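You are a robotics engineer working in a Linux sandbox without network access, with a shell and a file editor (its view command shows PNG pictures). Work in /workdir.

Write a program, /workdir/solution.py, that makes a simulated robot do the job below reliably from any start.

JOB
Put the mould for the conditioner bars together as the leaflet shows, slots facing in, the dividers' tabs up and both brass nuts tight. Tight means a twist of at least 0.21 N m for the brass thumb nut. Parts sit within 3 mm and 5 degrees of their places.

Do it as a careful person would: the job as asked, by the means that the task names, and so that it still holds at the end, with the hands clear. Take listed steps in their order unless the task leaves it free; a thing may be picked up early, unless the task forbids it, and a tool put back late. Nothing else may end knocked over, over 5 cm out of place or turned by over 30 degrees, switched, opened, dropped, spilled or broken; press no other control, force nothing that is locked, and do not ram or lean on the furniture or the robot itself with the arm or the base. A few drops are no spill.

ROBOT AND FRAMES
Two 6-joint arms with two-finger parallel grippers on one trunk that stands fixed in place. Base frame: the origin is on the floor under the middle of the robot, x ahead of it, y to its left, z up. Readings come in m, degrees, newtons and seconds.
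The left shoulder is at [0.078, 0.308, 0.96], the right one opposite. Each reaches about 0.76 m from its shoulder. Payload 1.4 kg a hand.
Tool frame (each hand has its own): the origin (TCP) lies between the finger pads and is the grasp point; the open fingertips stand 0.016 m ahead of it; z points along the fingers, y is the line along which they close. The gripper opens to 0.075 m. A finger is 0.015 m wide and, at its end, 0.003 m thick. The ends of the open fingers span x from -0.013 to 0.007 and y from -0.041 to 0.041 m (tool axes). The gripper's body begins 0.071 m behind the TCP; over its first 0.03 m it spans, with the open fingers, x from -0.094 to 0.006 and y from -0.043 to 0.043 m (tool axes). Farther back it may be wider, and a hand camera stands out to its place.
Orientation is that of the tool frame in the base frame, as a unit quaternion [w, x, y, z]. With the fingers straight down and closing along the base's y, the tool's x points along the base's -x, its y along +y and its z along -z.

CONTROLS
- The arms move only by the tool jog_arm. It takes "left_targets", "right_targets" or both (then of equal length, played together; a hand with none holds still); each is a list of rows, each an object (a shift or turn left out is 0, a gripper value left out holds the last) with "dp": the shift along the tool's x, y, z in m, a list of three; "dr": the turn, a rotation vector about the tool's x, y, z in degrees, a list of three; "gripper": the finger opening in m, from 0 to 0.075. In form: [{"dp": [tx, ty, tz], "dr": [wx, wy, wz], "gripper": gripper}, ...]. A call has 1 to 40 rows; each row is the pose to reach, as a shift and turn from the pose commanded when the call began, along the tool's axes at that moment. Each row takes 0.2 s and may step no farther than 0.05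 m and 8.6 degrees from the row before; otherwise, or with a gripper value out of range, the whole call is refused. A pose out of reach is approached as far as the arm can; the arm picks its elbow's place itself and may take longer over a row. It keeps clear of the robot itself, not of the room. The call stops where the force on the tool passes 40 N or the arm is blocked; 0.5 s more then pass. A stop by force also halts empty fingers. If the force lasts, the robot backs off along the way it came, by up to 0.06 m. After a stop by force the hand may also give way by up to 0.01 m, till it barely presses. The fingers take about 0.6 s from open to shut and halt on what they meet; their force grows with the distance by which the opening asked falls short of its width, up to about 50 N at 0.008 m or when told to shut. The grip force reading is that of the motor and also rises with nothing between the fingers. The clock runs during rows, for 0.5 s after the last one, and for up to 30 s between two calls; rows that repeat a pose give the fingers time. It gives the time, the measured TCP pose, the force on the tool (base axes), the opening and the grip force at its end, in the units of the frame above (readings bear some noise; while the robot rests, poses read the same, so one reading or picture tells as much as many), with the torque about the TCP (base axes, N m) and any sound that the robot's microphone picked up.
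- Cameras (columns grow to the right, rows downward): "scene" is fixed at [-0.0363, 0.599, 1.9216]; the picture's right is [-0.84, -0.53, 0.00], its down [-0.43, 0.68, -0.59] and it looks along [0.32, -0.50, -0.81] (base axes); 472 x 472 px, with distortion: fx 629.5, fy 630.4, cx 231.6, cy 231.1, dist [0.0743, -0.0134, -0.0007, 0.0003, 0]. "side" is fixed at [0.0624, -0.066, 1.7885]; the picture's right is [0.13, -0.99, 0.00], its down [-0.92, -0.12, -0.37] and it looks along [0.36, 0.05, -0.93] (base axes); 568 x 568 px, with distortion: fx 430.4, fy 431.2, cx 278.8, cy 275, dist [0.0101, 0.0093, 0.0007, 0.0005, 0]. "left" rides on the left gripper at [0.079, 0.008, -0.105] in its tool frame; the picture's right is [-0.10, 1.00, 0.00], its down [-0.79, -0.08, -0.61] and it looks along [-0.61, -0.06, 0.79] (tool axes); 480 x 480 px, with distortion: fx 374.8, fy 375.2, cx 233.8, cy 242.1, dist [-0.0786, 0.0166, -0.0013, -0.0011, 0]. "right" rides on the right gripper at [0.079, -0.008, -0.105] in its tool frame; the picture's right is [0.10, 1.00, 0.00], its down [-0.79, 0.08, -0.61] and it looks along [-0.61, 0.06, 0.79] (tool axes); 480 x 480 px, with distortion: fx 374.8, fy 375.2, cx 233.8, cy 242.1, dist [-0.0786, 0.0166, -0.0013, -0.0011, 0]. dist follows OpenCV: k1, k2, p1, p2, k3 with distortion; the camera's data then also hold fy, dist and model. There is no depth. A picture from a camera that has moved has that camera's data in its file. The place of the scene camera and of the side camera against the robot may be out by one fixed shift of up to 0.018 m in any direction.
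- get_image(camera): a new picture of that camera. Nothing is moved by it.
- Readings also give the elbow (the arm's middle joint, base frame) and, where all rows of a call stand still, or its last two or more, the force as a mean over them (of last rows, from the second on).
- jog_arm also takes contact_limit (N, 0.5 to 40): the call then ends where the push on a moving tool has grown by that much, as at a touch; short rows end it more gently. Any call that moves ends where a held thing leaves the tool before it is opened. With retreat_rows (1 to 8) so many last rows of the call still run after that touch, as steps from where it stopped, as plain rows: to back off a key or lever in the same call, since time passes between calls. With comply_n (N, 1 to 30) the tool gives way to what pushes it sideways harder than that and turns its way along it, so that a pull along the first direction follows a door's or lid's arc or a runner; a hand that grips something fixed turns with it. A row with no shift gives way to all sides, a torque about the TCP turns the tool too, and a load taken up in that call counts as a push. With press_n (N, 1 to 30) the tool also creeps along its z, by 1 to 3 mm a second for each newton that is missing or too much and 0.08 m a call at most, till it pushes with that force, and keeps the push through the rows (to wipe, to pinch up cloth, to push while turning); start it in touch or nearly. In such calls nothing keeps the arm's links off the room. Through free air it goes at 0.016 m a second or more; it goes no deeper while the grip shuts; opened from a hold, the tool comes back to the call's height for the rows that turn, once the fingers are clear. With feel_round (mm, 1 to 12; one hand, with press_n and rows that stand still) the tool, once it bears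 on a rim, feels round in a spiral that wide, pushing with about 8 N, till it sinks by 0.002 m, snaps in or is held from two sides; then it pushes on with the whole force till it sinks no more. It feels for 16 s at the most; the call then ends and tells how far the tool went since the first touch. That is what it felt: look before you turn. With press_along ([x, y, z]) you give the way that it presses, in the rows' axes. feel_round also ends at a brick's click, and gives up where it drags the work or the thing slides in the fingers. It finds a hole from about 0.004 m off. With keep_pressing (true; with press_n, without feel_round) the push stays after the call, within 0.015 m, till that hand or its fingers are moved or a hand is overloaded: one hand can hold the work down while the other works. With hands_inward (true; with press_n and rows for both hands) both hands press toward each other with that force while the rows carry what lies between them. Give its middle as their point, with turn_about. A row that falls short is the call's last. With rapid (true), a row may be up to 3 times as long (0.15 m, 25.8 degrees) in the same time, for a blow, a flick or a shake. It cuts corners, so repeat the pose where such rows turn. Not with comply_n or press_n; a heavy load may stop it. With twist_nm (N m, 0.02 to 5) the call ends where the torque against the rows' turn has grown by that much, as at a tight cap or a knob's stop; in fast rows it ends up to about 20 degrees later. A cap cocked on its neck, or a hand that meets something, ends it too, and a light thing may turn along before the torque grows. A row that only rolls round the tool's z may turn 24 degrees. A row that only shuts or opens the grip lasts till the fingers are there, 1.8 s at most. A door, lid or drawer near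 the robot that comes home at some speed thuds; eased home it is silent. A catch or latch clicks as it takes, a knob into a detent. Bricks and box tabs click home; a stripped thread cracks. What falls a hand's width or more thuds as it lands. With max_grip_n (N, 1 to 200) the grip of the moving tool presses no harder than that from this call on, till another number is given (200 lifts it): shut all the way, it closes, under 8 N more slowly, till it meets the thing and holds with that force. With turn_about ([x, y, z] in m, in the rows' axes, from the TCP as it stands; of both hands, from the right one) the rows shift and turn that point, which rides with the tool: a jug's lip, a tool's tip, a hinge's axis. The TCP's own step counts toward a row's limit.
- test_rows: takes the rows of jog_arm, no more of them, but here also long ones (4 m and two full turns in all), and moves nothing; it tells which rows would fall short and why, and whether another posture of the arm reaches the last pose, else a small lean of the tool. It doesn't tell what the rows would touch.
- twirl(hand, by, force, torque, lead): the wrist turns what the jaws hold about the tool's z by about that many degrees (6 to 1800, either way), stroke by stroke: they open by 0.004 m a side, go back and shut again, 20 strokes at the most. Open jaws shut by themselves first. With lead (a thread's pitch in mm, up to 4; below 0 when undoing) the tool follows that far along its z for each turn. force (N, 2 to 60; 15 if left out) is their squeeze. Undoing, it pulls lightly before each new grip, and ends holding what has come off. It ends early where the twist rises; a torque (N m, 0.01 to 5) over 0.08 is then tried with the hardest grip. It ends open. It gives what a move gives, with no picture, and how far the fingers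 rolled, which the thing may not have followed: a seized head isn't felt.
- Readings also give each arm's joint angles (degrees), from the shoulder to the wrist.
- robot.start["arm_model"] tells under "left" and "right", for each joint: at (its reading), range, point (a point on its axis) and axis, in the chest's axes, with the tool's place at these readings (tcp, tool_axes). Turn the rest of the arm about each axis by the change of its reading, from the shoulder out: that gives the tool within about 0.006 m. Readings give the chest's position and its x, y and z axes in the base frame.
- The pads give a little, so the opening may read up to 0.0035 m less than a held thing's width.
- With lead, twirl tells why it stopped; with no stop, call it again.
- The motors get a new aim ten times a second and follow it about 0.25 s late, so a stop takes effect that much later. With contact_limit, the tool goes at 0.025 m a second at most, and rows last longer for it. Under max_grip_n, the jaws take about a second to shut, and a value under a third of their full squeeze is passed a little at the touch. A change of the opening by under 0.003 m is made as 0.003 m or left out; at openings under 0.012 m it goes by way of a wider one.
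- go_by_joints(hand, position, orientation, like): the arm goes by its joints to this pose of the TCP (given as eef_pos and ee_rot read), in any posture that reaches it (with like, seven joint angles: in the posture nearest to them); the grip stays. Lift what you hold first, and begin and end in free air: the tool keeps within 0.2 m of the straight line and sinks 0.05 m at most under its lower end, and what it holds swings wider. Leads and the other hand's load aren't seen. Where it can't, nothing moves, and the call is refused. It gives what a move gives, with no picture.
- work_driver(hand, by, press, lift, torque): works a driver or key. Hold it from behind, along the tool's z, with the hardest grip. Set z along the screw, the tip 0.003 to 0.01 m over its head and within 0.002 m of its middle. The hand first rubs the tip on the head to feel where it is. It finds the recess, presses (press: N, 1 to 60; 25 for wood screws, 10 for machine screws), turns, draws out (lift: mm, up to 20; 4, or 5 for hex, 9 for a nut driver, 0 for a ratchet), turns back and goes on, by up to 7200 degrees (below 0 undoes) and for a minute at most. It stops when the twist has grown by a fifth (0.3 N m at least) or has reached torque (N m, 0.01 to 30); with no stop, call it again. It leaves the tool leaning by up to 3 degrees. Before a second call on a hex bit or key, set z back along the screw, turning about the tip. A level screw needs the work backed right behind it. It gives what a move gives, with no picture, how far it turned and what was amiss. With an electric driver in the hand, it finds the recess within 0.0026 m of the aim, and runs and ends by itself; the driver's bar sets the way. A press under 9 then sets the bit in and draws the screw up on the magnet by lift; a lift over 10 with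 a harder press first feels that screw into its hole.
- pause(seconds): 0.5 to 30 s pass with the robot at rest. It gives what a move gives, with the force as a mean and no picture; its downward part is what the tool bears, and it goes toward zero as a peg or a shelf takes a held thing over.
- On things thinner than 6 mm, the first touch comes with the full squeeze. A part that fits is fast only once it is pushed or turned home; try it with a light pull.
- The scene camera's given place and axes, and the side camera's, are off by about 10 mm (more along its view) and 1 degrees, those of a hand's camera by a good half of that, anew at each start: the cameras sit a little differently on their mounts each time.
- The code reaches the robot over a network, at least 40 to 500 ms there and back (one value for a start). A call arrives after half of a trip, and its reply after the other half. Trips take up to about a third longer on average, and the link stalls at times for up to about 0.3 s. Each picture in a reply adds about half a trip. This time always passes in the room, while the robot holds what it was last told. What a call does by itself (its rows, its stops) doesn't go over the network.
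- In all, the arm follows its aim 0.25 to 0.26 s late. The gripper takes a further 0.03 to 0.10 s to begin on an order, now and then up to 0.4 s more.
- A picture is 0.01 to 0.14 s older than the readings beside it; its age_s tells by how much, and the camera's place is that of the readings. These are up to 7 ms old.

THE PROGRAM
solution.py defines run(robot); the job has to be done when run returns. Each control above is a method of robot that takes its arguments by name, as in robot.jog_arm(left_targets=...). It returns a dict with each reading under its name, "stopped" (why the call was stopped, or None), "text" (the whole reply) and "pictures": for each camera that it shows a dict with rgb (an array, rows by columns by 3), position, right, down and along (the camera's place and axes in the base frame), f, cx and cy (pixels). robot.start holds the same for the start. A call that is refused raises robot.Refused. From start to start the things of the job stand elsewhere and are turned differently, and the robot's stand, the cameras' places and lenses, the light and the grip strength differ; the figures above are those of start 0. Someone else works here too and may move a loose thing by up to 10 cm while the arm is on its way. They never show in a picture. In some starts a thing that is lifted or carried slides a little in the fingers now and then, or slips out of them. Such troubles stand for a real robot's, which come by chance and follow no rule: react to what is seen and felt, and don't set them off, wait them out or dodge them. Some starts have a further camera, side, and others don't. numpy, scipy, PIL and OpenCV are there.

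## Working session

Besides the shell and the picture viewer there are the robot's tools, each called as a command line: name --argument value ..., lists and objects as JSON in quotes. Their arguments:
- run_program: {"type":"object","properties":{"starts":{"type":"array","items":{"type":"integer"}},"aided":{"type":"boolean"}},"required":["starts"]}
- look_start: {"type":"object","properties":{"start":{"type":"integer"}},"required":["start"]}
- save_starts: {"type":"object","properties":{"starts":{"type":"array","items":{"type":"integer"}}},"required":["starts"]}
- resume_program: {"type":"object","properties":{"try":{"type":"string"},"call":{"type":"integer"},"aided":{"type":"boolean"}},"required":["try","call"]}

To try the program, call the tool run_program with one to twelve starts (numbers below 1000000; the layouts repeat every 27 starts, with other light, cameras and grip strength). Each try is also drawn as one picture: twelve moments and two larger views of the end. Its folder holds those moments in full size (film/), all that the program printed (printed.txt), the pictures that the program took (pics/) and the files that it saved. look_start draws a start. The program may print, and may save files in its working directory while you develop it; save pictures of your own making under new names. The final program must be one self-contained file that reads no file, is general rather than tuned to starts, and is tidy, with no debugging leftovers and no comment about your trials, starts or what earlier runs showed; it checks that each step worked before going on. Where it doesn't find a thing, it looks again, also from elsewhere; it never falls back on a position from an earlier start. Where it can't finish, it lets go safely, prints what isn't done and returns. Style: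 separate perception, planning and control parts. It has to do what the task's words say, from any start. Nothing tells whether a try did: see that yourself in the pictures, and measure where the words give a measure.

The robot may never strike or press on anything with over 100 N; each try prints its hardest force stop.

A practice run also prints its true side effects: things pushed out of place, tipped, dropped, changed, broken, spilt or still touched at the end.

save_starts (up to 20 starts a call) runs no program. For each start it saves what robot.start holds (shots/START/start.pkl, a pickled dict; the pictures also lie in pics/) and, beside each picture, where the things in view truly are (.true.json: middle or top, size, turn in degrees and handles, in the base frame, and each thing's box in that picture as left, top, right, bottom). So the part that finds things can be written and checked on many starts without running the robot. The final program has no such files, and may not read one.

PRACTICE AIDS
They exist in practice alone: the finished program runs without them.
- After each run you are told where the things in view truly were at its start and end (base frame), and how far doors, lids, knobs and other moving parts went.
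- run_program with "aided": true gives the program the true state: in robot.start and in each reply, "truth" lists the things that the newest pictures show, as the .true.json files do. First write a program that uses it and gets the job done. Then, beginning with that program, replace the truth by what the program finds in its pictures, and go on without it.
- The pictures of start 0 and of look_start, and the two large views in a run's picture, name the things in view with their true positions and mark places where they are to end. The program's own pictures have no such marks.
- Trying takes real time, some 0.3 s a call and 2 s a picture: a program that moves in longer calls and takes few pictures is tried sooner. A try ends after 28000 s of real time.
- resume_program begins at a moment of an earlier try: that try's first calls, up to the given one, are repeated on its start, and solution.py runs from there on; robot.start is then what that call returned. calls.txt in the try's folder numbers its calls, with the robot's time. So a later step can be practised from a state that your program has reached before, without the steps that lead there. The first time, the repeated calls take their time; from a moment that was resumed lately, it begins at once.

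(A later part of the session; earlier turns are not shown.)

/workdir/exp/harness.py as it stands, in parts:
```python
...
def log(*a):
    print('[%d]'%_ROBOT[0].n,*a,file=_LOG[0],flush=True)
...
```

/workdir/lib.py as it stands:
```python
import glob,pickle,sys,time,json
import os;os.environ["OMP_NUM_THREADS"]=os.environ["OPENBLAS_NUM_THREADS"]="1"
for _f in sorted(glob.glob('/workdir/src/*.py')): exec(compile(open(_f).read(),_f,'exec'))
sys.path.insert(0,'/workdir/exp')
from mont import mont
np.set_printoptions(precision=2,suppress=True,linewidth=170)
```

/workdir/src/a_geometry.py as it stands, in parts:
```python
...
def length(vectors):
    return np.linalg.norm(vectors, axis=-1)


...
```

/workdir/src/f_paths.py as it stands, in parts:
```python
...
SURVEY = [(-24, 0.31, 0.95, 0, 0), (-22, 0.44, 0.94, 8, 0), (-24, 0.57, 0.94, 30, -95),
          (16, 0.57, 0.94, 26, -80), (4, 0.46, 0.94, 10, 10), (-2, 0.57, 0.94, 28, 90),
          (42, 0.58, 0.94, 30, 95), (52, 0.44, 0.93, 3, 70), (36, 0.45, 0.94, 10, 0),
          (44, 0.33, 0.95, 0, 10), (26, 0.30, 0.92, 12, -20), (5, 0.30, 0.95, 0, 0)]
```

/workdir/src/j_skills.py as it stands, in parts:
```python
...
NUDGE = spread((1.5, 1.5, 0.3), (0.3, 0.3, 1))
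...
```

View /workdir/runs/019_start0/film.png

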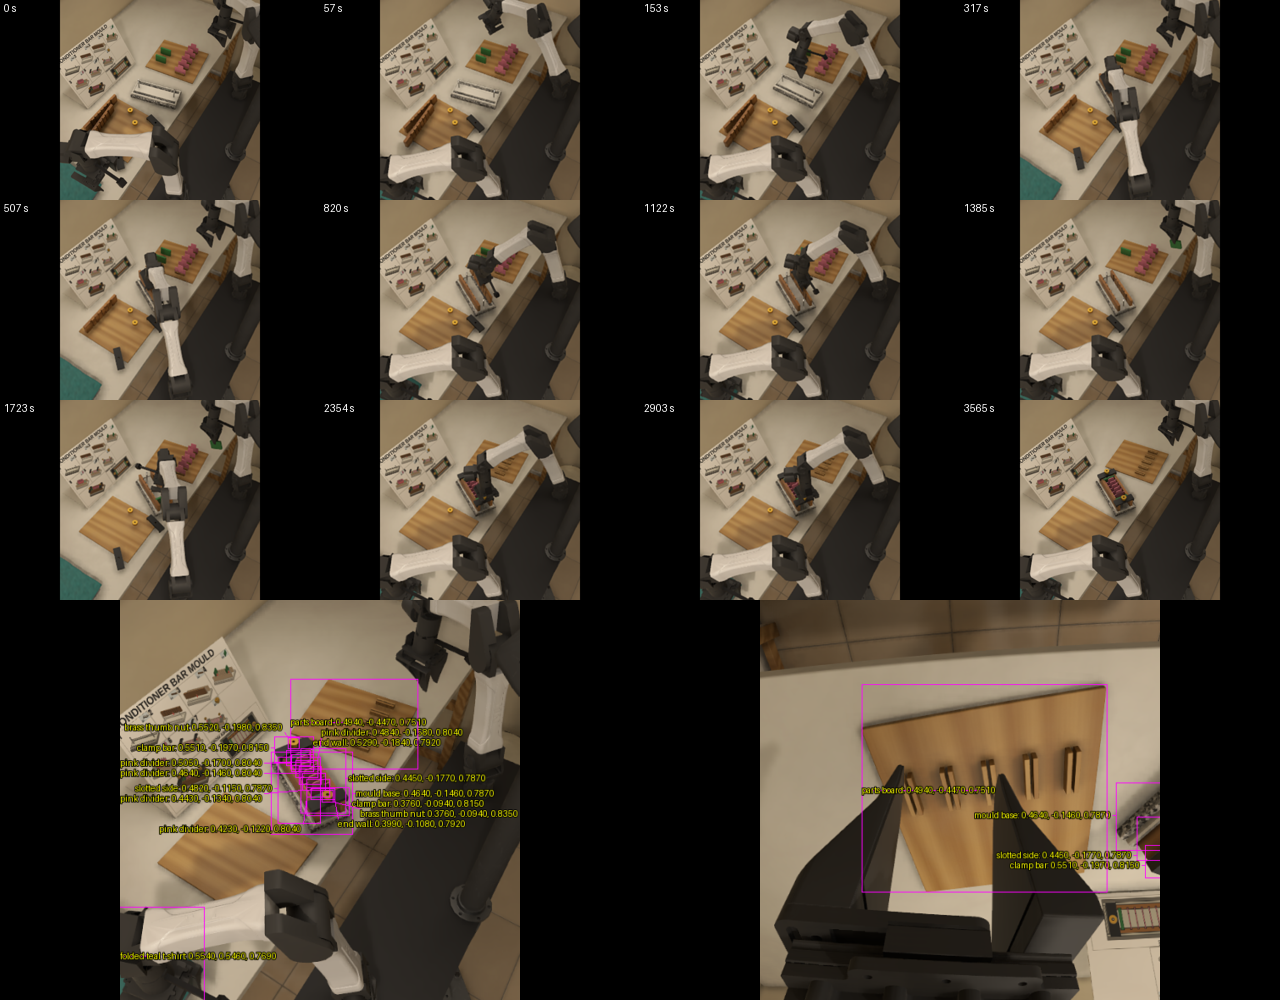

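```bash
cd /workdir && cat > ev.sh <<'EOF'
#!/bin/bash
# events of a run: ev.sh 019_start0
grep -E "^\[[0-9]+\] (DRAG|PICK|PUT_DOWN|HAND_OVER|PRINT|TIGHTEN|SITED|PUSH_HOME|DESCENDED|SEARCH|SURVEY|NUDGE|RAKE)|REPLY|Traceback" runs/$1/log.txt | sed -E 's/ +/ /g; s/\. / /g; s/\.\]/]/g; s/\[ /[/g' | cut -c1-${2:-150}
EOF
chmod +x ev.sh; ./ev.sh 019_start0 | head -150
```

```text
[0] SURVEY t=0 
[51] DRAG t=94 right c[0 0 48] tilt 20 lean 0 open 32 at [560 -128 739] stud 1 by [-7 -39] from [460 -152 13]
[60] DRAGGED [465 -170 -4]
[66] DRAG t=158 right c[0 0 48] tilt 20 lean 0 open 32 at [567 -175 740] stud 1 by [-9 -49] from [464 -177 1]
[73] DRAGGED [473 -194 -14]
[79] DRAG t=192 right c[0 0 48] tilt 0 lean 0 open 32 at [369 -183 740] stud -1 by [16 89] from [471 -199 -9]
[86] DRAGGED [454 -159 -36]
[92] SITED [462 -148 -31]
[92] PICK t=228 side left c[12 0 42] tilt 31 lean -10 open 43 at [582 183 750]
[103] PUSH_HOME t=261 side left c[12 0 42] tilt 30 lean 0 open 30 at [481 -116 760] seat [0 37]
[116] DESCENDED False [-1.6 -0.6 8.6] [0.1 -0 -0.4]
[141] DESCENDED False [-1 1 4.9] [0.2 0 -0.2]
[166] DESCENDED False [4.4 -2.7 9.2] [-0.6 -0.9 -0.1]
[167] PRINT Trying again: the side won't go into its place.
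[168] PUSH_HOME t=369 side left c[12 0 42] tilt 26 lean 0 open 30 at [481 -116 760] seat [0 36]
[180] DESCENDED False [0.5 -0.1 7.8] [-0.1 -0.2 -0 ]
[183] PRINT Trying again: the side has slid in the fingers.
[184] PUT_DOWN t=397 left c[12 0 42] tilt 24 lean 0 open 38 at [490 135 748]
[186] PRINT Trying again: the side has slid in the fingers.
[187] PUT_DOWN t=428 left c[12 0 42] tilt 26 lean 0 open 38 at [480 137 748]
[194] PICK t=466 side left c[12 0 42] tilt 30 lean 0 open 38 at [479 139 749]
[201] PUSH_HOME t=481 side left c[12 0 42] tilt 30 lean 0 open 30 at [481 -116 760] seat [-0 36]
[214] DESCENDED False [-2.2 1.4 4.8] [0.2 0.4 -0.1]
[228] DESCENDED True [-0.9 1.2 0.9] [0.1 0.1 -0.1]
[231] PICK t=531 side right c[-12 0 42] tilt 53 lean 38 open 56 at [623 123 748]
[245] PUSH_HOME t=567 side right c[-12 0 42] tilt 39 lean 0 open 30 at [444 -180 760] seat [0 -36]
[258] DESCENDED False [-0.3 0.6 5.1] [-0.1 -0.1 0.2]
[280] DESCENDED False [-0.2 0 4.7] [-0.3 -0.3 0.1]
[305] DESCENDED False [-1.2 0.3 4.4] [-0.2 0 0.2]
[306] PRINT Trying again: the side won't go into its place.
[307] PUSH_HOME t=700 side right c[-12 0 42] tilt 36 lean 0 open 30 at [445 -179 760] seat [-0 -36]
[318] DESCENDED False [1.2 -0.5 5.8] [0.1 -0.5 -0.1]
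[343] DESCENDED False [-1.2 0 4.9] [-0.3 0.1 0.2]
[367] DESCENDED False [-1 -0.9 5.1] [-0.2 0.1 -0 ]
[368] PRINT Trying again: the side won't go into its place.
[369] PUSH_HOME t=798 side right c[-12 0 42] tilt 30 lean 0 open 30 at [446 -178 761] seat [0 -36]
[380] DESCENDED False [1.3 -1.1 5.9] [-0.2 -0.1 -0.1]
[404] DESCENDED False [-0.9 -0.5 5.1] [-0.1 0.1 0.1]
[428] DESCENDED False [-2.2 -0.1 4.5] [-0.1 0.1 0.1]
[429] PRINT Trying again: the side won't go into its place.
[430] HAND_OVER t=894 right c[-12 0 42] tilt 53 lean 0 open 38 at [354 69 846] -> left c[30 0 28] tilt 48 lean 0 open 75 at [354 69 846]
[443] HAND_OVER t=937 left c[30 0 28] tilt 42 lean 0 open 75 at [360 69 842] -> right c[-36 0 42] tilt 55 lean 0 open 38 at [360 69 842]
[454] PUSH_HOME t=977 side right c[-36 0 42] tilt 20 lean 0 open 30 at [446 -178 761] seat [0 -36]
[467] DESCENDED False [-1.2 0.2 4.4] [0.1 -0 0.1]
[492] DESCENDED False [-2.1 1.2 4.4] [0.2 0.1 0.2]
[516] DESCENDED False [1.3 0 5.2] [-0.2 -0.4 0.1]
[517] PRINT Trying again: the side won't go into its place.
[518] PUSH_HOME t=1075 side right c[-36 0 42] tilt 16 lean 0 open 30 at [446 -178 761] seat [0 -36]
[530] DESCENDED False [1.6 -0.8 5.2] [-0.3 -0.2 0.1]
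[554] DESCENDED False [1.3 -0.4 5.5] [-0.2 -0.5 0.1]
[578] DESCENDED False [-0.1 0.1 5.4] [-0.1 -0.2 0.3]
[579] PRINT Trying again: the side won't go into its place.
[580] PUSH_HOME t=1164 side right c[-36 0 42] tilt 10 lean 0 open 30 at [446 -178 761] seat [0 -36]
[592] DESCENDED False [-2.4 1 4.7] [-0.1 0.3 0.2]
[615] DESCENDED False [-1.7 -0 4.6] [0.1 0.2 -0 ]
[638] DESCENDED False [0.7 -1 5.4] [-0 -0.1 -0.1]
[639] PRINT Trying again: the side won't go into its place.
[640] PUT_DOWN t=1253 right c[-36 0 42] tilt 4 lean 0 open 38 at [510 -445 748]
[648] PICK t=1278 side right c[-12 0 42] tilt 10 lean 0 open 38 at [509 -442 749]
[654] PUSH_HOME t=1289 side right c[-12 0 42] tilt 11 lean 0 open 30 at [446 -178 761] seat [0 -36]
[666] DESCENDED False [-1.8 -0.1 4.9] [0 0 -0]
[678] DESCENDED True [-1.3 0.3 1 ] [-0 0.2 0 ]
[681] PICK t=1332 end wall right c[0 0 38] tilt 25 lean 0 open 34 at [573 -383 748]
[689] PUSH_HOME t=1348 end wall right c[0 0 38] tilt 25 lean 0 open 20 at [400 -108 769] seat [-75 0]
[691] PRINT Trying again: the base isn't where it was.
[699] PUSH_HOME t=1377 end wall right c[0 0 38] tilt 26 lean 0 open 20 at [399 -108 769] seat [-75 0]
[702] PRINT Trying again: the base isn't where it was.
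[710] PUSH_HOME t=1414 end wall right c[0 0 38] tilt 28 lean 0 open 20 at [399 -108 768] seat [-75 0]
[713] PRINT Trying again: the base isn't where it was.
[721] PUT_DOWN t=1452 right c[0 0 38] tilt 26 lean 0 open 34 at [425 -263 740]
[729] PICK t=1487 end wall right c[0 0 38] tilt 15 lean 0 open 34 at [422 -263 740]
[736] PUSH_HOME t=1502 end wall right c[0 0 38] tilt 15 lean 0 open 15 at [399 -108 768] seat [-75 0]
[738] PRINT Trying again: the base isn't where it was.
[746] PUSH_HOME t=1530 end wall right c[0 0 38] tilt 15 lean 0 open 15 at [399 -108 768] seat [-75 0]
[749] PRINT Trying again: the base isn't where it was.
[757] PUSH_HOME t=1568 end wall right c[0 0 38] tilt 12 lean 0 open 20 at [399 -109 768] seat [-75 0]
[767] DESCENDED True [0.1 -0.8 1 ] [-0 0.1 -0.1]
[770] PICK t=1598 end wall right c[0 0 38] tilt 25 lean 0 open 34 at [581 -453 748]
[780] PUSH_HOME t=1618 end wall right c[0 0 38] tilt 25 lean 0 open 20 at [530 -185 768] seat [75 -0]
[782] PRINT Trying again: the base isn't where it was.
[790] PUSH_HOME t=1648 end wall right c[0 0 38] tilt 26 lean 0 open 20 at [529 -186 768] seat [75 -0]
[795] PRINT Trying again: the base isn't where it was.
[803] PUSH_HOME t=1686 end wall right c[0 0 38] tilt 26 lean 0 open 20 at [529 -186 768] seat [75 -0]
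[806] PRINT Trying again: the base isn't where it was.
[814] PUT_DOWN t=1723 right c[0 0 38] tilt 25 lean 0 open 34 at [502 -380 748]
[822] PICK t=1758 end wall right c[0 0 38] tilt 10 lean 0 open 34 at [499 -379 748]
[829] PUSH_HOME t=1770 end wall right c[0 0 38] tilt 10 lean 0 open 20 at [529 -186 768] seat [75 -0]
[838] DESCENDED True [-1.3 0 0.6] [-0.2 0.5 0.1]
[841] PICK t=1791 divider right c[0 0 58] tilt 10 lean 0 open 27 at [423 -359 748]
[847] PUSH_HOME t=1806 divider right c[0 0 58] tilt 10 lean 0 open 19 at [422 -123 768] seat [-48 0]
[856] DESCENDED True [0.2 -0.3 1.4] [-0 0.1 -0.1]
[859] PICK t=1827 divider right c[0 0 58] tilt 10 lean 0 open 27 at [429 -409 749]
[865] PUSH_HOME t=1841 divider right c[0 0 58] tilt 9 lean 0 open 19 at [464 -147 768] seat [0 -0]
[874] DESCENDED True [0 -0.5 1.4] [-0.1 0.2 -0 ]
[877] PICK t=1862 divider right c[0 0 58] tilt 15 lean 0 open 27 at [435 -459 748]
[883] PUSH_HOME t=1875 divider right c[0 0 58] tilt 13 lean 0 open 19 at [505 -172 768] seat [48 -0]
[898] DESCENDED False [-1.3 -1.2 4.9] [0 0.4 -0.2]
[920] DESCENDED True [0.3 0.2 2 ] [0 -0.2 -0 ]
[923] PICK t=1940 divider right c[0 0 58] tilt 10 lean 0 open 27 at [441 -509 748]
[932] PUSH_HOME t=1958 divider right c[0 0 58] tilt 10 lean 0 open 8 at [443 -135 768] seat [-24 0]
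[942] DESCENDED True [-0.5 -0.4 1.8] [0.1 0 -0.1]
[945] PICK t=1982 divider right c[0 0 58] tilt 15 lean 0 open 27 at [446 -559 749]
[954] PUSH_HOME t=2000 divider right c[0 0 58] tilt 15 lean 0 open 8 at [485 -159 768] seat [24 -0]
[956] PRINT Trying again: the base isn't where it was.
[964] PUSH_HOME t=2030 divider right c[0 0 58] tilt 15 lean 0 open 8 at [485 -159 768] seat [24 -0]
[967] PRINT Trying again: the base isn't where it was.
[975] PUSH_HOME t=2068 divider right c[0 0 58] tilt 15 lean 0 open 8 at [485 -159 768] seat [24 -0]
[988] DESCENDED True [-0.6 -0.4 2.4] [0.1 0.2 -0.1]
[991] PICK t=2102 clamp bar right c[22 0 5] tilt 5 lean 0 open 58 at [357 14 753]
[1000] PUSH_HOME t=2121 clamp bar right c[22 0 5] tilt 2 lean 0 open 50 at [376 -95 815] seat [-103 0]
[1011] DESCENDED True [-1.3 -0.3 1 ] [0.1 0.2 0.3]
[1014] PICK t=2146 clamp bar left c[0 0 5] tilt 5 lean 0 open 58 at [399 268 754]
[1023] PUT_DOWN t=2185 left c[0 0 5] tilt 1 lean 0 open 58 at [385 60 757]
[1030] PICK t=2218 clamp bar right c[-22 0 5] tilt 20 lean 0 open 58 at [385 61 758]
[1040] PUSH_HOME t=2242 clamp bar right c[-22 0 5] tilt 19 lean 0 open 50 at [553 -199 815] seat [103 -0]
[1053] DESCENDED True [-1.5 -0.7 0.2] [-0.3 0.1 -0 ]
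[1056] PICK t=2269 nut right c[0 0 14] tilt 22 lean 0 open 51 at [445 71 748]
[1065] PUSH_HOME t=2288 nut right c[0 0 14] tilt 22 lean 0 open 43 at [375 -94 825] seat [-103 0]
[1075] DESCENDED True [-0.1 0.7 8 ] [0.3 -0.1 0.1]
[1081] TIGHTEN t=2324 ('', 'right', 224, 14)
[1092] PRINT Trying again: the base isn't where it was.
[1099] TIGHTEN t=2403 ('', 'right', 224, 14)
[1110] PRINT Trying again: the base isn't where it was.
[1117] TIGHTEN t=2482 ('', 'right', 224, 14)
[1129] PRINT Trying again: the base isn't where it was.
[1136] TIGHTEN t=2567 ('', 'right', 224, 14)
[1145] REPLY jog_arm time_s: 2618.7 | right_eef_pos: [0.3926, -0.0813, 0.8501] | right_ee_rot: [0.171, -0.146, 0.974, 0.031] | right_contact_force: [0
[1146] PRINT Trying again: the right arm was stopped.
[1150] TIGHTEN t=2630 ('', 'left', 212, 14)
[1176] PRINT Trying again: the base isn't where it was.
[1183] TIGHTEN t=2781 ('', 'right', 224, 14)
[1194] PRINT Trying again: the base isn't where it was.
[1201] TIGHTEN t=2857 ('', 'right', 224, 14)
[1212] PRINT Trying again: the base isn't where it was.
[1219] TIGHTEN t=2935 ('', 'right', 224, 14)
[1230] PRINT Trying again: the base isn't where it was.
[1237] TIGHTEN t=3016 ('', 'right', 224, 14)
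[1248] PRINT Trying again: the base isn't where it was.
[1255] TIGHTEN t=3094 ('', 'right', 224, 14)
[1270] TIGHTENED z 1.8
[1270] PICK t=3171 nut right c[0 0 14] tilt 29 lean 0 open 51 at [512 22 748]
[1278] PUSH_HOME t=3188 nut right c[0 0 14] tilt 29 lean 0 open 43 at [554 -200 825] seat [103 -0]
[1288] DESCENDED True [0 0.7 7.6] [0.2 0.3 -0.4]
[1293] TIGHTEN t=3220 ('', 'right', 208, 14)
[1327] REPLY jog_arm time_s: 3413.6 | right_eef_pos: [0.5686, -0.2032, 0.8541] | right_ee_rot: [0.17, 0.278, 0.945, -0.032] | right_contact_force: [-1
[1328] PRINT Trying again: the right arm was stopped.
[1331] TIGHTEN t=3420 ('', 'right', 216, 14)
[1356] TIGHTENED z 0.2
[1357] PRINT The mould is assembled.
[1357] PRINT calls 1357 sim 3565 real 9103 robot 7363
```

```bash
cd /workdir && cat src/c_picture.py; cat ck.py
```

```text
# ======================================================================================
# Perception: pictures and materials
# ======================================================================================

def blur(image, sigma):
    return cv2.GaussianBlur(image, (0, 0), sigma)


def sample(image, pixels, outside=0.0):
    """Bilinear values of an image at pixel positions (... x 2) of any shape."""
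    flat = pixels.reshape(-1, 2).astype(np.float32)
    grid = np.resize(flat, (len(flat) // 1024 + 1, 1024, 2))
    values = cv2.remap(image, grid, None, cv2.INTER_LINEAR, borderValue=(outside,) * 4)
    return values.reshape((-1,) + image.shape[2:])[:len(flat)].reshape(
        pixels.shape[:-1] + image.shape[2:])


def above(value, threshold, softness):
    """A soft step from 0 to 1."""
    return np.clip(0.5 + (value - threshold) / (2 * softness), 0, 1)


def chroma(rgb):
    """The logarithms of red over green and of blue over green."""
    logs = np.log(rgb + 4)
    return logs[..., 0] - logs[..., 1], logs[..., 2] - logs[..., 1]


def white_samples(rgb):
    """The chroma of some of the bright, nearly grey pixels."""
    small = cv2.resize(rgb, (60, 60), interpolation=cv2.INTER_AREA).astype(np.float32)
    red, blue = chroma(small)
    grey = ((small[..., 1] > 0.65 * np.percentile(small[..., 0], 92))
            & (abs(red - 0.04) < 0.12) & (abs(blue + 0.08) < 0.2))
    return np.c_[red[grey], blue[grey]]


class Picture:
    """A hand camera's picture, with the state of the arm that took it."""

    def __init__(self, shot, hand, joints, lag, opening, slot, white):
        self.rgb = shot["rgb"].astype(np.float32)
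        self.focal = np.array([shot["f"], shot.get("fy", shot["f"])])
        self.centre = np.array([shot["cx"], shot["cy"]])
        self.distortion = np.array(shot.get("dist", np.zeros(5)), float)
        self.size = np.array(self.rgb.shape[1::-1])
        self.hand, self.joints, self.lag, self.opening = hand, joints, lag, opening
        self.slot, self.other_hand = slot, []
        self.materials, shade = self._classify(white)
        # For fitting: glancing light makes brown wood and brass look like the boards, and
        # the granite's border is sharpest in its shade.
        self.tones = dict(self.materials, **{
            name: np.minimum(self.materials[name] + 0.4 * self.materials["board"], 1)
            for name in ("brown", "brass")})
        self.borders = dict(self.tones, granite=shade)

    def _classify(self, white):
        """For each material, how much each pixel looks like it, and how dark it is (0 to 1)."""
        soft = blur(self.rgb, 1.0)
        red, blue = chroma(soft)
        red, blue = red - float(white[0]), blue - float(white[1])
        light = soft.mean(2) / np.percentile(soft[..., 0], 92)
        wood = red + 0.3 * blue - 0.12 * (light - 0.5)
        warm = above(-blue, 0.2, 0.06) * above(red, 0.13, 0.04)
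        grey = above(-abs(blur(red, 1.5)), -0.12, 0.04) * above(-abs(blur(blue, 1.5)), -0.2, 0.06)
        speckle = blur(np.sqrt(cv2.cornerMinEigenVal(light, 7).clip(0)), 2.5)
        shade = cv2.morphologyEx(light, cv2.MORPH_OPEN, np.ones((5, 5)))
        rosy = above(red + blue, 0.2, 0.08)
        golden = above(-red - 0.36 * blue, 0.0, 0.04)
        glare = above(soft[..., 0], 245, 6)
        green = above(-red - 0.1 * blue, 0.02, 0.08) * above(-blue, 0.2, 0.08) * (1 - glare)
        materials = {
            "pink": rosy * above(red, 0.22, 0.06),
            "green": green,
            "brass": golden * above(red + glare, 0.08, 0.04) * above(-blue, 0.55 - 0.1 * glare, 0.1),
            "brown": warm * above(wood, 0.165, 0.04) * above(red, 0.24, 0.04) * (1 - rosy),
            "board": warm * above(-wood, -0.19, 0.04) * (1 - golden) * above(light, 0.3, 0.05),
            "dark": (above(-light, -0.44, 0.08) * above(red, -0.14, 0.04) * (1 - green)
                     * above(0.9 * (0.32 - light).clip(0) - red, -0.11, 0.04)),
            "granite": grey * above(-shade, -0.62, 0.12) * above(speckle, 0.009, 0.003),
        }
        return materials, above(-light, -0.65, 0.25)

    def project(self, points):
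        """Pixels of points given in the camera's frame; far outside for those out of sight."""
        plane = points[..., :2] / np.maximum(points[..., 2:], 1e-6)
        plane = np.clip(plane, -1.5, 1.5)
        return self._distort(plane) * self.focal + self.centre

    def pixels_per_metre(self, points):
        """The Jacobian of the projection at each point."""
        pixels = self.project(points)
        return np.stack([(self.project(points + 1e-5 * axis) - pixels) / 1e-5
                         for axis in (X, Y, Z)], -1)

    def rays(self, pixels):
        """Unit directions, in the camera's frame, of pixels."""
        wanted = (pixels - self.centre) / self.focal
        plane = wanted
        for _ in range(5):
            plane = plane + wanted - self._distort(plane)
        return unit(np.concatenate([plane, np.ones_like(plane[..., :1])], -1))

    def _distort(self, plane):
        k1, k2, p1, p2, _ = self.distortion
        x, y = plane[..., 0], plane[..., 1]
        r2 = x * x + y * y
        gain = 1 + k1 * r2 + k2 * r2 * r2
        return np.stack([x * gain + 2 * p1 * x * y + p2 * (r2 + 2 * x * x),
                         y * gain + p1 * (r2 + 2 * y * y) + 2 * p2 * x * y], -1)

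    def shows(self, pixels, margin=6):
        return ((pixels > margin) & (pixels < self.size - 1 - margin)).all(-1)


def silhouette(picture, placed, margin=0):
    """Mask of the pixels that shapes, with their poses in the camera's frame, cover."""
    mask = np.zeros(picture.size[::-1], np.uint8)
    for shape, frame in placed:
        for solid in shape.solids:
            corners = carry(frame, solid.corners)
            if corners[:, 2].min() > -0.05 and corners[:, 2].max() > 0.01:
                pixels = np.rint(picture.project(corners)).astype(np.int32)
                cv2.fillConvexPoly(mask, cv2.convexHull(pixels), 1)
    return cv2.dilate(mask, np.ones((2 * margin + 1,) * 2, np.uint8)) > 0


def cast(placed, rays):
    """For rays from the origin, the range to the first solid and that solid's material.

    placed lists shapes with their poses in the frame of the rays.
    """
    ranges = np.full(len(rays), np.inf)
    materials = np.full(len(rays), "", dtype="U8")
    for shape, frame in placed:
        eye = -frame[:3, 3] @ frame[:3, :3]
        local = rays @ frame[:3, :3]
        for solid in shape.solids:
            reach = length(solid.centre - eye) ** 2 - solid.radius ** 2
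            near = np.flatnonzero(local @ (solid.centre - eye) > (np.sqrt(reach) if reach > 0 else -1))
            if not len(near):
                continue
            slope = local[near] @ solid.planes[:, :3].T + 1e-12
            crossing = -(solid.planes[:, :3] @ eye + solid.planes[:, 3]) / slope
            enter = np.where(slope < 0, crossing, -np.inf).max(1)
            leave = np.where(slope > 0, crossing, np.inf).min(1)
            hit = (enter < leave) & (enter > 0) & (enter < ranges[near])
            ranges[near[hit]], materials[near[hit]] = enter[hit], solid.material
    return ranges, materials


# ======================================================================================
# Perception: fitting a shape to a picture
# ======================================================================================

@dataclass
class Outline:
    """The visible edge points of a shape in a picture."""
    pixels: np.ndarray
    normals: np.ndarray
    motion: np.ndarray      # pixels per unit of the shape's twist, in the camera's axes
    inward: np.ndarray      # +1 or -1 where only that side is of the shape's material, else 0


@dataclass
class Fit:
    frame: np.ndarray           # the shape's pose in the camera's frame
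    information: np.ndarray     # inverse covariance that the picture adds to that pose
    count: int                  # edge points in sight
    edges: float                # share of them that lie on an edge of the picture
    contrast: float             # how well the outline parts the shape's colour from others
    surprise: float             # distance from the prior, in standard deviations
    colour: float = 0.0         # share of the visible faces that have the shape's colour


def convincing(fit):
    """Whether a fit shows that the part is there."""
    return (fit is not None and fit.count >= 25 and fit.edges > 0.42 and fit.colour > 0.4
            and fit.surprise < 5.5)


def merit(fit):
    """How well a fit explains its picture, from about -0.5 to 1."""
    return (fit.edges + fit.colour + fit.contrast - 1.0) / 2 - 0.004 * fit.surprise ** 2


def most_telling(design, count):
    """Picks rows of a design matrix so that no direction is left to a few of them."""
    if len(design) <= count:
        return np.arange(len(design))
    scaled = design * np.repeat([3 * MM, 2 * DEG], 3)
    leverage = (scaled @ np.linalg.inv(scaled.T @ scaled / len(scaled) + np.eye(6)) * scaled).sum(1)
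    chances = leverage + 0.1 * leverage.mean()
    for _ in range(3):
        chances = np.minimum(chances * count / chances.sum(), 1)
    return np.flatnonzero(np.diff(np.floor(np.cumsum(chances)), prepend=0))


def trace(picture, shape, frame, others, most=240):
    """The outline of a shape at a pose in the camera's frame, with others in the way."""
    turn = frame[:3, :3]
    points = carry(frame, shape.points)
    facing = [-(unit(points) * (normals @ turn.T)).sum(1)
              for normals in (shape.normals_a, shape.normals_b)]
    bend = (shape.normals_a * shape.normals_b).sum(1)
    rounded = (bend > 0.9) & (bend < 0.9999)
    chosen = np.where(rounded, facing[0] * facing[1] < 0, np.maximum(*facing) > 0.06)
    chosen = np.flatnonzero(chosen & picture.shows(picture.project(points)))
    points = points[chosen]
    pixels = picture.project(points)
    per_metre = picture.pixels_per_metre(points)
    along = np.einsum("nij,nj->ni", per_metre, shape.tangents[chosen] @ turn.T)
    normals = unit(along[:, ::-1] * (1, -1))
    motion = np.concatenate([per_metre, np.cross((points - frame[:3, 3])[:, None], per_metre)], -1)
    design = np.einsum("ni,nij->nj", normals, motion)
    foreshortening = length(along) * points[:, 2] / picture.focal[0]
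    keep = np.flatnonzero(foreshortening > (np.arange(len(points)) * 0.618034) % 1 * 0.8 + 0.1)
    keep = keep[most_telling(design[keep], 3 * most)]
    placed = others + [(shape, frame)]
    keep = keep[cast(placed, unit(points[keep]))[0] > length(points[keep]) - 0.8 * MM]
    keep = keep[most_telling(design[keep], most)]
    beside = pixels[keep] + np.array([2.5, -2.5])[:, None, None] * normals[keep]
    rays = picture.rays(beside).reshape(-1, 3)
    own = (cast(placed, rays)[1] == shape.material).reshape(2, -1)
    covered = (cast(others, rays)[0].reshape(2, -1) < length(points[keep]) - 4 * MM).any(0)
    keep, own = keep[~covered], own[:, ~covered]
    return Outline(pixels[keep], normals[keep], motion[keep], own[0] * 1.0 - own[1])


def search(score, spread, rounds, count=700):
    """Maximises a score of whitened parameters, with a unit normal prior, by shrinking clouds.

    score takes the candidates and the present cloud's root covariance.
    """
    mean, root = np.zeros(len(spread)), spread
    for _ in range(rounds):
        cloud = mean + RANDOM.standard_normal((count, len(mean))) @ root.T
        cloud[0] = mean
        order = np.argsort((cloud ** 2).sum(1) / 2 - score(cloud, root))
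        elite = cloud[order[:count // 25]]
        mean = cloud[order[0]]
        scatter = (elite - mean).T @ (elite - mean) / len(elite)
        root = np.linalg.cholesky(0.8 * scatter + 0.12 * root @ root.T)
    return mean


def align_by_colour(picture, material, outline, root, offset):
    """A coarse twist that lays the outline on the border of the material's colour."""
    border = np.flatnonzero(outline.inward)
    border = border[np.linspace(0, len(border) - 1, min(len(border), 90)).astype(int)]
    motion = outline.motion[border] @ root
    inward = outline.normals[border] * outline.inward[border, None]
    pixels = outline.pixels[border] - motion @ offset
    layers = {width: blur(picture.tones[material], width) for width in (1, 2, 4, 8)}

    def score(cloud, cloud_root):
        stray = np.sqrt(((motion @ cloud_root) ** 2).sum((1, 2)).mean())
        width = max(w for w in layers if w <= max(stray / 3, 1))
        moved = pixels + np.einsum("nij,cj->cni", motion, cloud)
        step = (sample(layers[width], moved + (width + 1) * inward)
                - sample(layers[width], moved - (width + 1) * inward))
        return 120 * step.mean(1)

    return search(score, 1.4 * np.eye(6), 9)


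def edge_profiles(picture, material, outline, reach):
    """Across each edge point, in half pixels: the picture's gradient, and the colour's step."""
    offsets = np.arange(-2 * reach - 4, 2 * reach + 5) / 2
    tangents = outline.normals[:, ::-1] * (1, -1)
    grid = (outline.pixels[:, None, None] + offsets[:, None, None] * outline.normals[:, None, None]
            + np.arange(-3, 3.1, 1.5)[:, None] * tangents[:, None, None])
    grid = np.clip(grid, 0, picture.size - 1)
    colours = sample(picture.rgb, grid).mean(2)
    change = colours[:, 6:-2] - colours[:, 2:-6] + colours[:, 5:-3] - colours[:, 3:-5]
    grey = change.mean(2)
    gradient = np.sqrt(grey ** 2 + 0.5 * ((change - grey[..., None]) ** 2).sum(2)) / 1.5
    share = sample(picture.borders[material], grid).mean(2)
    return gradient, (share[:, 8:] - share[:, :-8]) * outline.inward[:, None]


def align_by_edges(picture, material, outline, root, offset):
    """A twist, good to about a pixel, that lays the outline on the picture's edges."""
    motion = np.einsum("ni,nij->nj", outline.normals, outline.motion) @ root
    stray = np.sqrt((motion ** 2).sum(1)).max()
    reach = int(np.clip(3 * stray, 4, 16))
    gradient, step = edge_profiles(picture, material, outline, reach)
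    response = gradient / (gradient + 14) + 0.6 * step
    response = np.pad(response - response.mean(1, keepdims=True), ((0, 0), (1, 1)))
    rows = np.arange(len(motion))

    def score(cloud, _):
        columns = np.rint(2 * ((cloud - offset) @ motion.T + reach)).astype(int) + 1
        return min(1.0, 120 / len(rows)) * response[
            rows, np.clip(columns, 0, response.shape[1] - 1)].sum(1)

    narrow = np.linalg.inv(np.eye(6) / 2 + motion.T @ motion / len(rows) / (reach / 2.5) ** 2)
    return search(lambda cloud, r: score(cloud + offset, r) - cloud @ offset,
                  np.linalg.cholesky(narrow), 7) + offset


def nearest_edges(picture, material, outline):
    """For each edge point, the offset of the picture's edge near it and that edge's weight."""
    reach = 3
    gradient, step = edge_profiles(picture, material, outline, reach)
    offsets = np.arange(-2 * reach, 2 * reach + 1) / 2
    inner = gradient[:, 1:-1]
    peaks = (inner >= gradient[:, :-2]) & (inner > gradient[:, 2:])
    merit = peaks * np.sqrt(inner) * np.exp(-offsets[1:-1] ** 2 / 6) * (1 + step[:, 1:-1].clip(0))
    best = merit.argmax(1) + 1
    before, peak, after = (gradient[np.arange(len(best)), best + k] for k in (-1, 0, 1))
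    fraction = np.clip((before - after) / np.minimum(2 * (before + after - 2 * peak), -1e-6), -1, 1)
    return offsets[best] + fraction / 2, (merit.max(1) > 0) * above(peak, 11, 7)


def colour_share(picture, shape, frame, others):
    """The share of a shape's visible area that has its material's colour."""
    mask = silhouette(picture, [(shape, frame)]).astype(np.uint8)
    pixels = np.argwhere(cv2.erode(mask, np.ones((3, 3), np.uint8)))[:, ::-1]
    pixels = pixels[RANDOM.permutation(len(pixels))[:400]]
    rays = picture.rays(pixels)
    ranges, materials = cast([(shape, frame)], rays)
    seen = pixels[(materials == shape.material) & (cast(others, rays)[0] > ranges)]
    return picture.tones[shape.material][seen[:, 1], seen[:, 0]].mean() if len(seen) else 0.0


def fit_outline(picture, material, tracer, frame, covariance):
    """Fits a pose, given its prior in the camera's frame and what traces the outline at a pose.

    Gives None if little of the outline shows.
    """
    root = np.linalg.cholesky(covariance)
    offset = np.zeros(6)
    outline = tracer(frame)
    for _ in range(2):
        if (np.count_nonzero(outline.inward) < 10
                or ((outline.motion @ root) ** 2).sum((1, 2)).mean() < 4 ** 2):
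            break
        before, offset = offset, align_by_colour(picture, material, outline, root, offset)
        jump = length(outline.motion @ root @ (offset - before)).mean()
        outline = tracer(twisted(frame, root @ offset))
        if jump < 8:
            break
    if len(outline.pixels) < 12:
        return None
    offset = align_by_edges(picture, material, outline, root, offset)
    for _ in range(2):
        outline = tracer(twisted(frame, root @ offset))
        if len(outline.pixels) < 12:
            return None
        motion = np.einsum("ni,nij->nj", outline.normals, outline.motion)
        misses, strengths = nearest_edges(picture, material, outline)
        design, wanted = motion @ root, misses + motion @ root @ offset
        for scale in (1.5, 1.0, 0.7, 0.7, 0.7):
            errors = wanted - design @ offset
            weights = strengths / (1 + (errors / scale) ** 2) ** 2
            weights *= min(1.0, 50 / max(weights.sum(), 1)) / 0.6 ** 2
            offset = np.linalg.solve(np.eye(6) + design.T * weights @ design,
                                     design.T * weights @ wanted)
    step = edge_profiles(picture, material, outline, 0)[1][:, 0]
    return Fit(twisted(frame, root @ offset), motion.T * weights @ motion, len(errors),
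               edges=(strengths * (abs(errors) < 1.0)).mean(),
               contrast=step.sum() / max(np.count_nonzero(outline.inward), 1),
               surprise=length(offset))


def fit_shape(picture, shape, frame, covariance, others, attempts=1):
    """The best of some fits; the search is random, and ends once it repeats its best answer."""
    fits = []
    for _ in range(attempts):
        fit = fit_outline(picture, shape.material, lambda at: trace(picture, shape, at, others),
                          frame, covariance)
        if fit is None:
            break
        fit.colour = colour_share(picture, shape, fit.frame, others)
        fits = sorted(fits + [fit], key=merit, reverse=True)
        if len(fits) > 1 and fits[0].edges > 0.6:
            gap = twist_between(fits[0].frame, fits[1].frame)
            if gap @ fits[0].information @ gap < 20:
                break
    return fits[0] if fits else None


def trace_fingers(picture, tool):
    """The silhouette of both fingers, for the tool's pose in the camera's frame."""
    points, tangents, inward = [], [], []
    for s in (-1, 1):
        corners = (FINGER_OUTLINE * MM + picture.opening / 2 * Y) * (1, s, 1)
        for start, end, count in zip(corners, corners[1:], (30, 5, 3, 16, 20)):
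            points += [start + (end - start) * t for t in np.linspace(0, 1, count + 4)[2:-2]]
            tangents += [end - start] * count
            inward += [s] * count
    points = carry(tool, np.array(points))
    pixels, per_metre = picture.project(points), picture.pixels_per_metre(points)
    along = np.einsum("nij,nj->ni", per_metre, np.array(tangents) @ tool[:3, :3].T)
    lever = points - tool[:3, 3]
    motion = np.concatenate([per_metre, np.cross(lever[:, None], per_metre)], -1)
    keep = picture.shows(pixels)
    return Outline(pixels[keep], unit(along[:, ::-1] * (1, -1))[keep], motion[keep],
                   -np.array(inward, float)[keep])
from lib import *
exec(open('/workdir/exp/harness.py').read())
class R: 
    n=0;truth=None
_ROBOT[0]=R();_LOG[0]=sys.stdout
SH={s.name:s for s in (BASE,SIDE,WALL,DIVIDER,BAR,NUT,HOLDER,PALM)}
def ov(run,n,scale=1.5,draw=True):
    shot,placed=_U(open(f'/workdir/runs/{run}/ov/{n:03d}.pkl','rb')).load()
    pic=Picture(shot,'left',None,None,0,None,np.median(np.vstack([white_samples(shot['rgb']),[(.04,-.1)]]),0));placed=[(FINGERS[i] if s=='finger' else SH[s],f) for s,i,f in placed]
    im=(255*(pic.rgb[...,::-1]/255)**.75).astype('u1');im=cv2.resize(im,None,fx=scale,fy=scale,interpolation=cv2.INTER_CUBIC)
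    for i,(s,f) in enumerate(placed):
        if length(f[:3,3])>.45 or not draw: continue
        for u in trace(pic,s,f,placed[:i]+placed[i+1:],most=400).pixels: cv2.circle(im,tuple(np.rint(((u+.5)*scale-.5)*16).astype(int)),11,(0,255,0),-1,cv2.LINE_AA,4)
    cv2.putText(im,str(n),(5,20),0,.7,(0,255,255),2)
    return im,pic,placed
def ovs(run,ns,cols=3,scale=1.,file='/workdir/v/a.png',draw=True):
    ims=[ov(run,n,scale,draw)[0] for n in ns];ims+=[0*ims[0]]*(-len(ims)%cols)
    cv2.imwrite(file,np.vstack([np.hstack(ims[i:i+cols]) for i in range(0,len(ims),cols)]))
if __name__=='__main__':
    ns=list(map(int,sys.argv[2:]));ovs(sys.argv[1],ns,min(len(ns),2 if len(ns) in(2,4) else 3),{1:2,2:1.4,4:1.2}.get(len(ns),1))
```

```bash
cd /workdir && cat > lg.sh <<'EOF'
#!/bin/bash
# lg.sh run from to [width]
awk -v a=$2 -v b=$3 '{n=substr($1,2,length($1)-2)+0; if(n>=a&&n<=b)print}' runs/$1/log.txt | grep -v CHECKPOINT | sed -E 's/ +/ /g; s/\. / /g; s/\.\]/]/g; s/\[ /[/g; s/ \]/]/g; s/-0 /0 /g; s/ d \[[^]]*\] miss \[[^]]*\]//' | cut -c1-${4:-170}
EOF
chmod +x lg.sh; ./lg.sh 019_start0 245 282; ./lg.sh 019_start0 666 681
```

```text
[245] sight side True n 78 e0.79 col0.93 con0.58 s2.7 shift [-4.6 4.2 5.5] [0.8 0.3 0.8] est-true [-3 -0.5 3.4] yaw -0.5 tilt 38/38
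[245] LEAVE t=567 
[245] PUSH_HOME t=567 side right c[-12 0 42] tilt 39 lean 0 open 30 at [444 -180 760] seat [0 -36]
[246] follow r [-2.3 -0.4 -2.6] [0.1 0.3 -0] F [-1.2, -1.0, -1.8] w 0.0138
[247] sight side True n 79 e0.86 col0.93 con0.75 s0.1 shift [0 0 0] [0 0 -0] est-true [-0.5 -0.7 4] yaw -0.4 tilt 0/0
[247] sight base True n 80 e0.90 col0.93 con0.21 s2.4 shift [2.5 1.8 2.4] [0.2 -0.4 -0.3] est-true [-1.5 -1.9 0.7] yaw 0.3 tilt 0/0
[247] sight side True n236 e0.94 col0.73 con0.40 s3.1 shift [0.7 -0.4 0.8] [-0.1 0.2 -0.1] est-true [-1.5 -1.9 -0.2] yaw 0.2 tilt 0/0
[248] follow r [-1.3 -1.4 -0.5] [-0.1 0.5 -0.1] F [0.0, 1.0, -1.3] w 0.0138
[249] sight base True n155 e0.91 col0.86 con0.25 s1.5 shift [1.1 1 1.1] [0.1 -0.1 0] est-true [-1.1 -1.6 0.8] yaw 0.2 tilt 0/0
[249] sight side True n237 e0.96 col0.73 con0.18 s2.2 shift [0.2 0 0.4] [0 0 -0.1] est-true [-1.2 -1.5 -0] yaw 0.2 tilt 0/0
[249] sight side True n 79 e0.82 col0.94 con0.77 s0.1 shift [0 0 0] [0 0 -0] est-true [-2.4 -1.3 1.6] yaw 0.2 tilt 1/1
[250] follow r [0.7 -1 0.1] [0.1 0 -0.3] F [0.3, 0.1, -1.4] w 0.0138
[251] follow r [0.4 -0.9 -0.2] [0 0 -0.1] F [0.3, 0.6, -1.3] w 0.0138
[252] follow r [0.2 -0.6 0.1] [0 0 -0.1] F [-0.3, 0.1, -1.7] w 0.0138
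[252] settle [1.7 1.5 0] [0.1 -0.3 -0] -> [-0.6 0.6 0] [-0.4 0 0.2] 0.9
[253] sight base True n176 e0.85 col0.96 con0.22 s1.3 shift [0.5 -0.8 0.2] [0 0 -0.1] est-true [-0.7 -2.3 0.8] yaw 0.1 tilt 0/0
[253] sight side True n216 e0.93 col0.73 con0.19 s1.9 shift [0.2 -0.1 0.3] [0.1 -0.1 -0.1] est-true [-0.7 -2.3 0] yaw 0.0 tilt 0/0
[253] sight side True n 79 e0.82 col0.94 con0.73 s0.2 shift [-0.1 0 0] [0 0 -0] est-true [-2.2 -2.2 2] yaw 0.1 tilt 1/1
[253] settle [-0.2 -0.4 0] [-0.4 0.1 -0] -> [-0.2 -0.4 0] [-0.4 0.1 -0] 0.6
[253] DESCEND t=585 
[254] follow r [2 2.1 4.4] [0.5 -0.7 0.1] F [-1.7, -0.3, -0.2] w 0.0138
[255] follow r [-0.5 0.8 3.3] [-0.1 0 0.2] F [-2.9, 1.0, 0.9] w 0.0138
[256] follow r [-0.5 0.9 7.1] [-0.1 0 0.1] F [-3.6, 1.5, 5.3] w 0.0136
[257] follow r [-0.3 0.6 7.2] [-0.1 -0.1 0.2] F [-4.9, 2.5, 5.6] w 0.0136
[258] follow r [-0.4 0.6 7.1] [-0.1 -0.1 0.2] F [-5.3, 2.1, 5.9] w 0.0136
[258] DESCENDED False [-0.3 0.6 5.1] [-0.1 -0.1 0.2]
[259] follow r [0.9 1.2 1.9] [0.3 -0.4 0.1] F [-0.7, -1.3, -3.1] w 0.0136
[260] follow r [1.3 1.5 1.9] [0.3 -0.4 0.1] F [-0.2, 0.8, -1.2] w 0.0136
[261] sight side True n 77 e0.86 col0.94 con0.66 s1.0 shift [1.1 -0.8 0.5] [-1.1 -1.6 -0.3] est-true [-0.9 -1.3 2.6] yaw -0.6 tilt 2/2
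[261] sight base True n148 e0.86 col1.00 con0.27 s1.7 shift [1.8 0.8 1.4] [0.1 -0.2 -0] est-true [-0.2 -2.3 0.9] yaw 0.1 tilt 0/0
[261] sight side True n224 e0.96 col0.70 con0.40 s1.7 shift [0.1 0 0.3] [0.1 -0.1 -0.1] est-true [-0.2 -2.3 0.1] yaw -0.0 tilt 0/0
[262] follow r [-1.3 0.1 -3.1] [-0.5 0.5 0.1] F [-0.3, -0.2, -2.4] w 0.0136
[263] sight base True n198 e0.91 col0.96 con0.24 s1.3 shift [0.3 1 0.8] [0.1 -0.1 0.2] est-true [-0.5 -1.9 0.9] yaw 0.2 tilt 0/0
[263] sight side True n234 e0.96 col0.73 con0.23 s1.5 shift [0 0 0.3] [0 0 -0] est-true [-0.6 -1.8 0.2] yaw 0.1 tilt 0/0
[263] sight side True n 77 e0.86 col0.94 con0.68 s0.2 shift [0 0 0] [0 0 -0] est-true [-2.1 -1.5 1.1] yaw 0.2 tilt 0/1
[263] settle [-0.2 0 -0] [0.3 0.1 0] -> [-0.2 0 -0] [0.3 0.1 0] 0.4
[264] sight base True n201 e0.91 col0.95 con0.24 s0.4 shift [0 0 -0] [0 0 0] est-true [-0.6 -1.9 0.9] yaw 0.2 tilt 0/0
[264] sight side True n233 e0.97 col0.72 con0.22 s1.2 shift [0 0 0.2] [0 0 -0] est-true [-0.6 -1.8 0.2] yaw 0.1 tilt 0/0
[264] sight side True n 77 e0.86 col0.93 con0.66 s0.2 shift [0 0 0] [0 0 -0] est-true [-2 -1.5 1.2] yaw 0.2 tilt 0/1
[264] settle [-0.3 0 -0] [0.3 0.1 0] -> [-0.3 0 -0] [0.3 0.1 0] 0.4
[264] DESCEND t=601 
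[265] follow r [1.4 0.8 2.3] [0.3 -0.4 -0.1] F [-0.7, 1.4, -0.9] w 0.0138
[266] follow r [-0.6 0.4 7.1] [-0.3 0.4 -0.1] F [-2.9, 1.4, 5.9] w 0.0138
[267] follow r [-0.5 0.3 7.1] [-0.4 0.3 -0] F [-3.1, 1.4, 6.8] w 0.0138
[268] follow r [-0.4 0.2 7.2] [-0.3 0.1 -0] F [-3.5, 0.6, 4.8] w 0.0138
[269] follow r [-0.3 0.2 7.3] [-0.3 0.1 0] F [-1.7, 0.8, 5.3] w 0.0138
[270] follow r [-0.3 0.2 7.1] [-0.3 0 0] F [-4.5, 1.6, 5.2] w 0.0138
[271] follow r [-0.5 0.3 7.3] [-0.3 0 0.1] F [-2.1, 1.7, 4.4] w 0.0138
[272] follow r [-0.5 0.3 7.2] [-0.3 -0.1 0.1] F [-3.3, 0.7, 4.5] w 0.0138
[273] follow r [-0.5 0.3 7.1] [-0.3 -0.1 0.1] F [-4.0, 0.1, 5.0] w 0.0138
[274] follow r [-0.4 0.3 7.1] [-0.3 -0.1 0.1] F [-4.8, 0.0, 5.6] w 0.0138
[275] follow r [-0.5 0.4 7.1] [-0.3 -0.1 0.1] F [-2.9, 1.3, 4.4] w 0.0138
[276] follow r [-0.4 0.3 7] [-0.2 -0.3 0.1] F [-3.1, 1.8, 5.9] w 0.0138
[277] follow r [-0.4 0.4 7.1] [-0.2 -0.5 0.2] F [-2.6, 1.4, 4.5] w 0.0138
[278] follow r [-0.4 0.2 6.6] [-0.3 -0.3 0.1] F [-4.7, 0.4, 5.4] w 0.0136
[279] follow r [-0.5 0.2 6.6] [-0.2 -0.3 0.1] F [-6.2, 0.3, 5.7] w 0.0138
[280] follow r [-0.5 0.2 6.6] [-0.3 -0.3 0.1] F [-5.2, -0.2, 6.7] w 0.0138
[280] DESCENDED False [-0.2 0 4.7] [-0.3 -0.3 0.1]
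[281] follow r [1.4 1.3 2.4] [0.3 -0.5 -0] F [-0.2, -1.3, -1.5] w 0.0138
[282] follow r [1.5 0.3 0.9] [0.3 -0.2 0.1] F [0.5, 0.4, -1.7] w 0.0138
[666] follow r [-1.8 -0.1 6.9] [0 0 -0] F [-2.3, 0.1, 3.4] w 0.0138
[666] DESCENDED False [-1.8 -0.1 4.9] [0 0 -0]
[667] follow r [0 0.3 0] [0 0.3 0] F [0.6, 0.8, -0.3] w 0.0138
[668] follow r [0 0.4 -0.9] [0 0 0.1] F [0.9, -0.6, -1.4] w 0.0138
[669] sight side True n124 e0.87 col0.85 con0.73 s0.7 shift [1.2 -0.7 0.4] [-0.9 -1.7 -0] est-true [-0.4 -0.7 2.5] yaw 0.6 tilt 3/3
[669] sight base True n139 e0.85 col0.99 con0.08 s1.0 shift [0 0 -0.3] [-0.1 0 0.2] est-true [1.3 -0.7 1.1] yaw 0.6 tilt 0/0
[669] sight side True n237 e0.90 col0.84 con0.58 s0.9 shift [-0.5 0.4 0.1] [-0.1 0.1 0] est-true [-0.9 -0.1 1.6] yaw -0.4 tilt 0/0
[670] follow r [0.3 0.3 -1.4] [-0.1 0.1 0.1] F [0.3, -0.2, -1.4] w 0.0138
[671] sight base True n147 e0.92 col0.92 con0.07 s0.7 shift [-0.4 -0.1 -0.3] [-0.1 0.1 -0.1] est-true [0.9 -0.3 1.1] yaw 0.5 tilt 0/0
[671] sight side True n236 e0.91 col0.88 con0.56 s0.6 shift [0.1 -0.1 0.1] [0 0 -0] est-true [-0.8 -0.2 1.6] yaw -0.5 tilt 0/0
[671] sight side True n124 e0.89 col0.86 con0.69 s0.1 shift [0 0 0] [0 0 0] est-true [-1.1 -0.7 2.5] yaw -0.2 tilt 1/1
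[672] follow r [-1.7 -0.3 0.1] [-0.2 0.4 0] F [-0.9, 0.2, -2.4] w 0.0138
[673] follow r [-1.1 -0.4 0] [0 0.3 -0.1] F [0.7, 0.2, -1.6] w 0.0138
[674] follow r [0.9 -0.3 -0.1] [0 -0.2 -0.1] F [0.2, 0.3, -0.8] w 0.0138
[674] settle [-1.3 -0.4 -0] [0 0.2 -0.3] -> [-0.9 0.1 -0] [0 0 0.1] 0.8
[675] sight base True n148 e0.91 col0.89 con0.08 s0.7 shift [-0.5 -0.2 -0.3] [-0.1 0.1 -0] est-true [0.7 -0.3 1.1] yaw 0.4 tilt 0/0
[675] sight side True n236 e0.90 col0.87 con0.58 s0.7 shift [0.3 -0.2 0.1] [0.1 0 0] est-true [-0.8 -0.4 1.7] yaw -0.4 tilt 0/0
[675] sight side True n124 e0.88 col0.90 con0.71 s0.1 shift [0 0 -0] [0 0 0] est-true [-1 -0.8 2.6] yaw 0.5 tilt 1/1
[676] follow r [-0.2 0.1 0.1] [-0.1 0.1 -0] F [0.2, 0.2, -1.1] w 0.0138
[676] settle [-1.3 -0.4 0] [-0.1 0.2 -0] -> [0.4 -0.1 0] [0.1 -0.2 -0] 0.4
[676] DESCEND t=1324 
[677] follow r [1.2 1.3 1.3] [0.4 -0.4 -0.1] F [0.0, 0.2, -1.2] w 0.0138
[678] follow r [-1.1 0.3 3] [0 0.2 0] F [-1.8, -0.9, 0.6] w 0.0138
[678] DESCENDED True [-1.3 0.3 1] [0 0.2 0]
[678] LET_GO t=1328 
[679] follow r [0.1 -0.7 0.4] [0.1 0.1 -0.2] F [-0.3, 0.5, 0.0] w 0.0138
[680] follow r [0.4 -0.7 -1.6] [0 0.2 -0.1] F [0.1, 0.5, 0.2] w 0.0298
[681] LOOK_ROUND t=1332 [446 -178 788]
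[681] sight base True n174 e0.93 col0.99 con0.11 s1.1 shift [-0.3 0.1 -0.8] [-0.1 0.1 0.1] est-true [1 -0.2 1.1] yaw 0.6 tilt 0/0
[681] sight side True n211 e0.97 col0.88 con0.70 s0.9 shift [-0.6 0.2 1.6] [0.4 -0.2 0] est-true [-0.2 -0.7 1.7] yaw 0.6 tilt 0/0
[681] TAKE t=1332 
[681] PICK t=1332 end wall right c[0 0 38] tilt 25 lean 0 open 34 at [573 -383 748]
```

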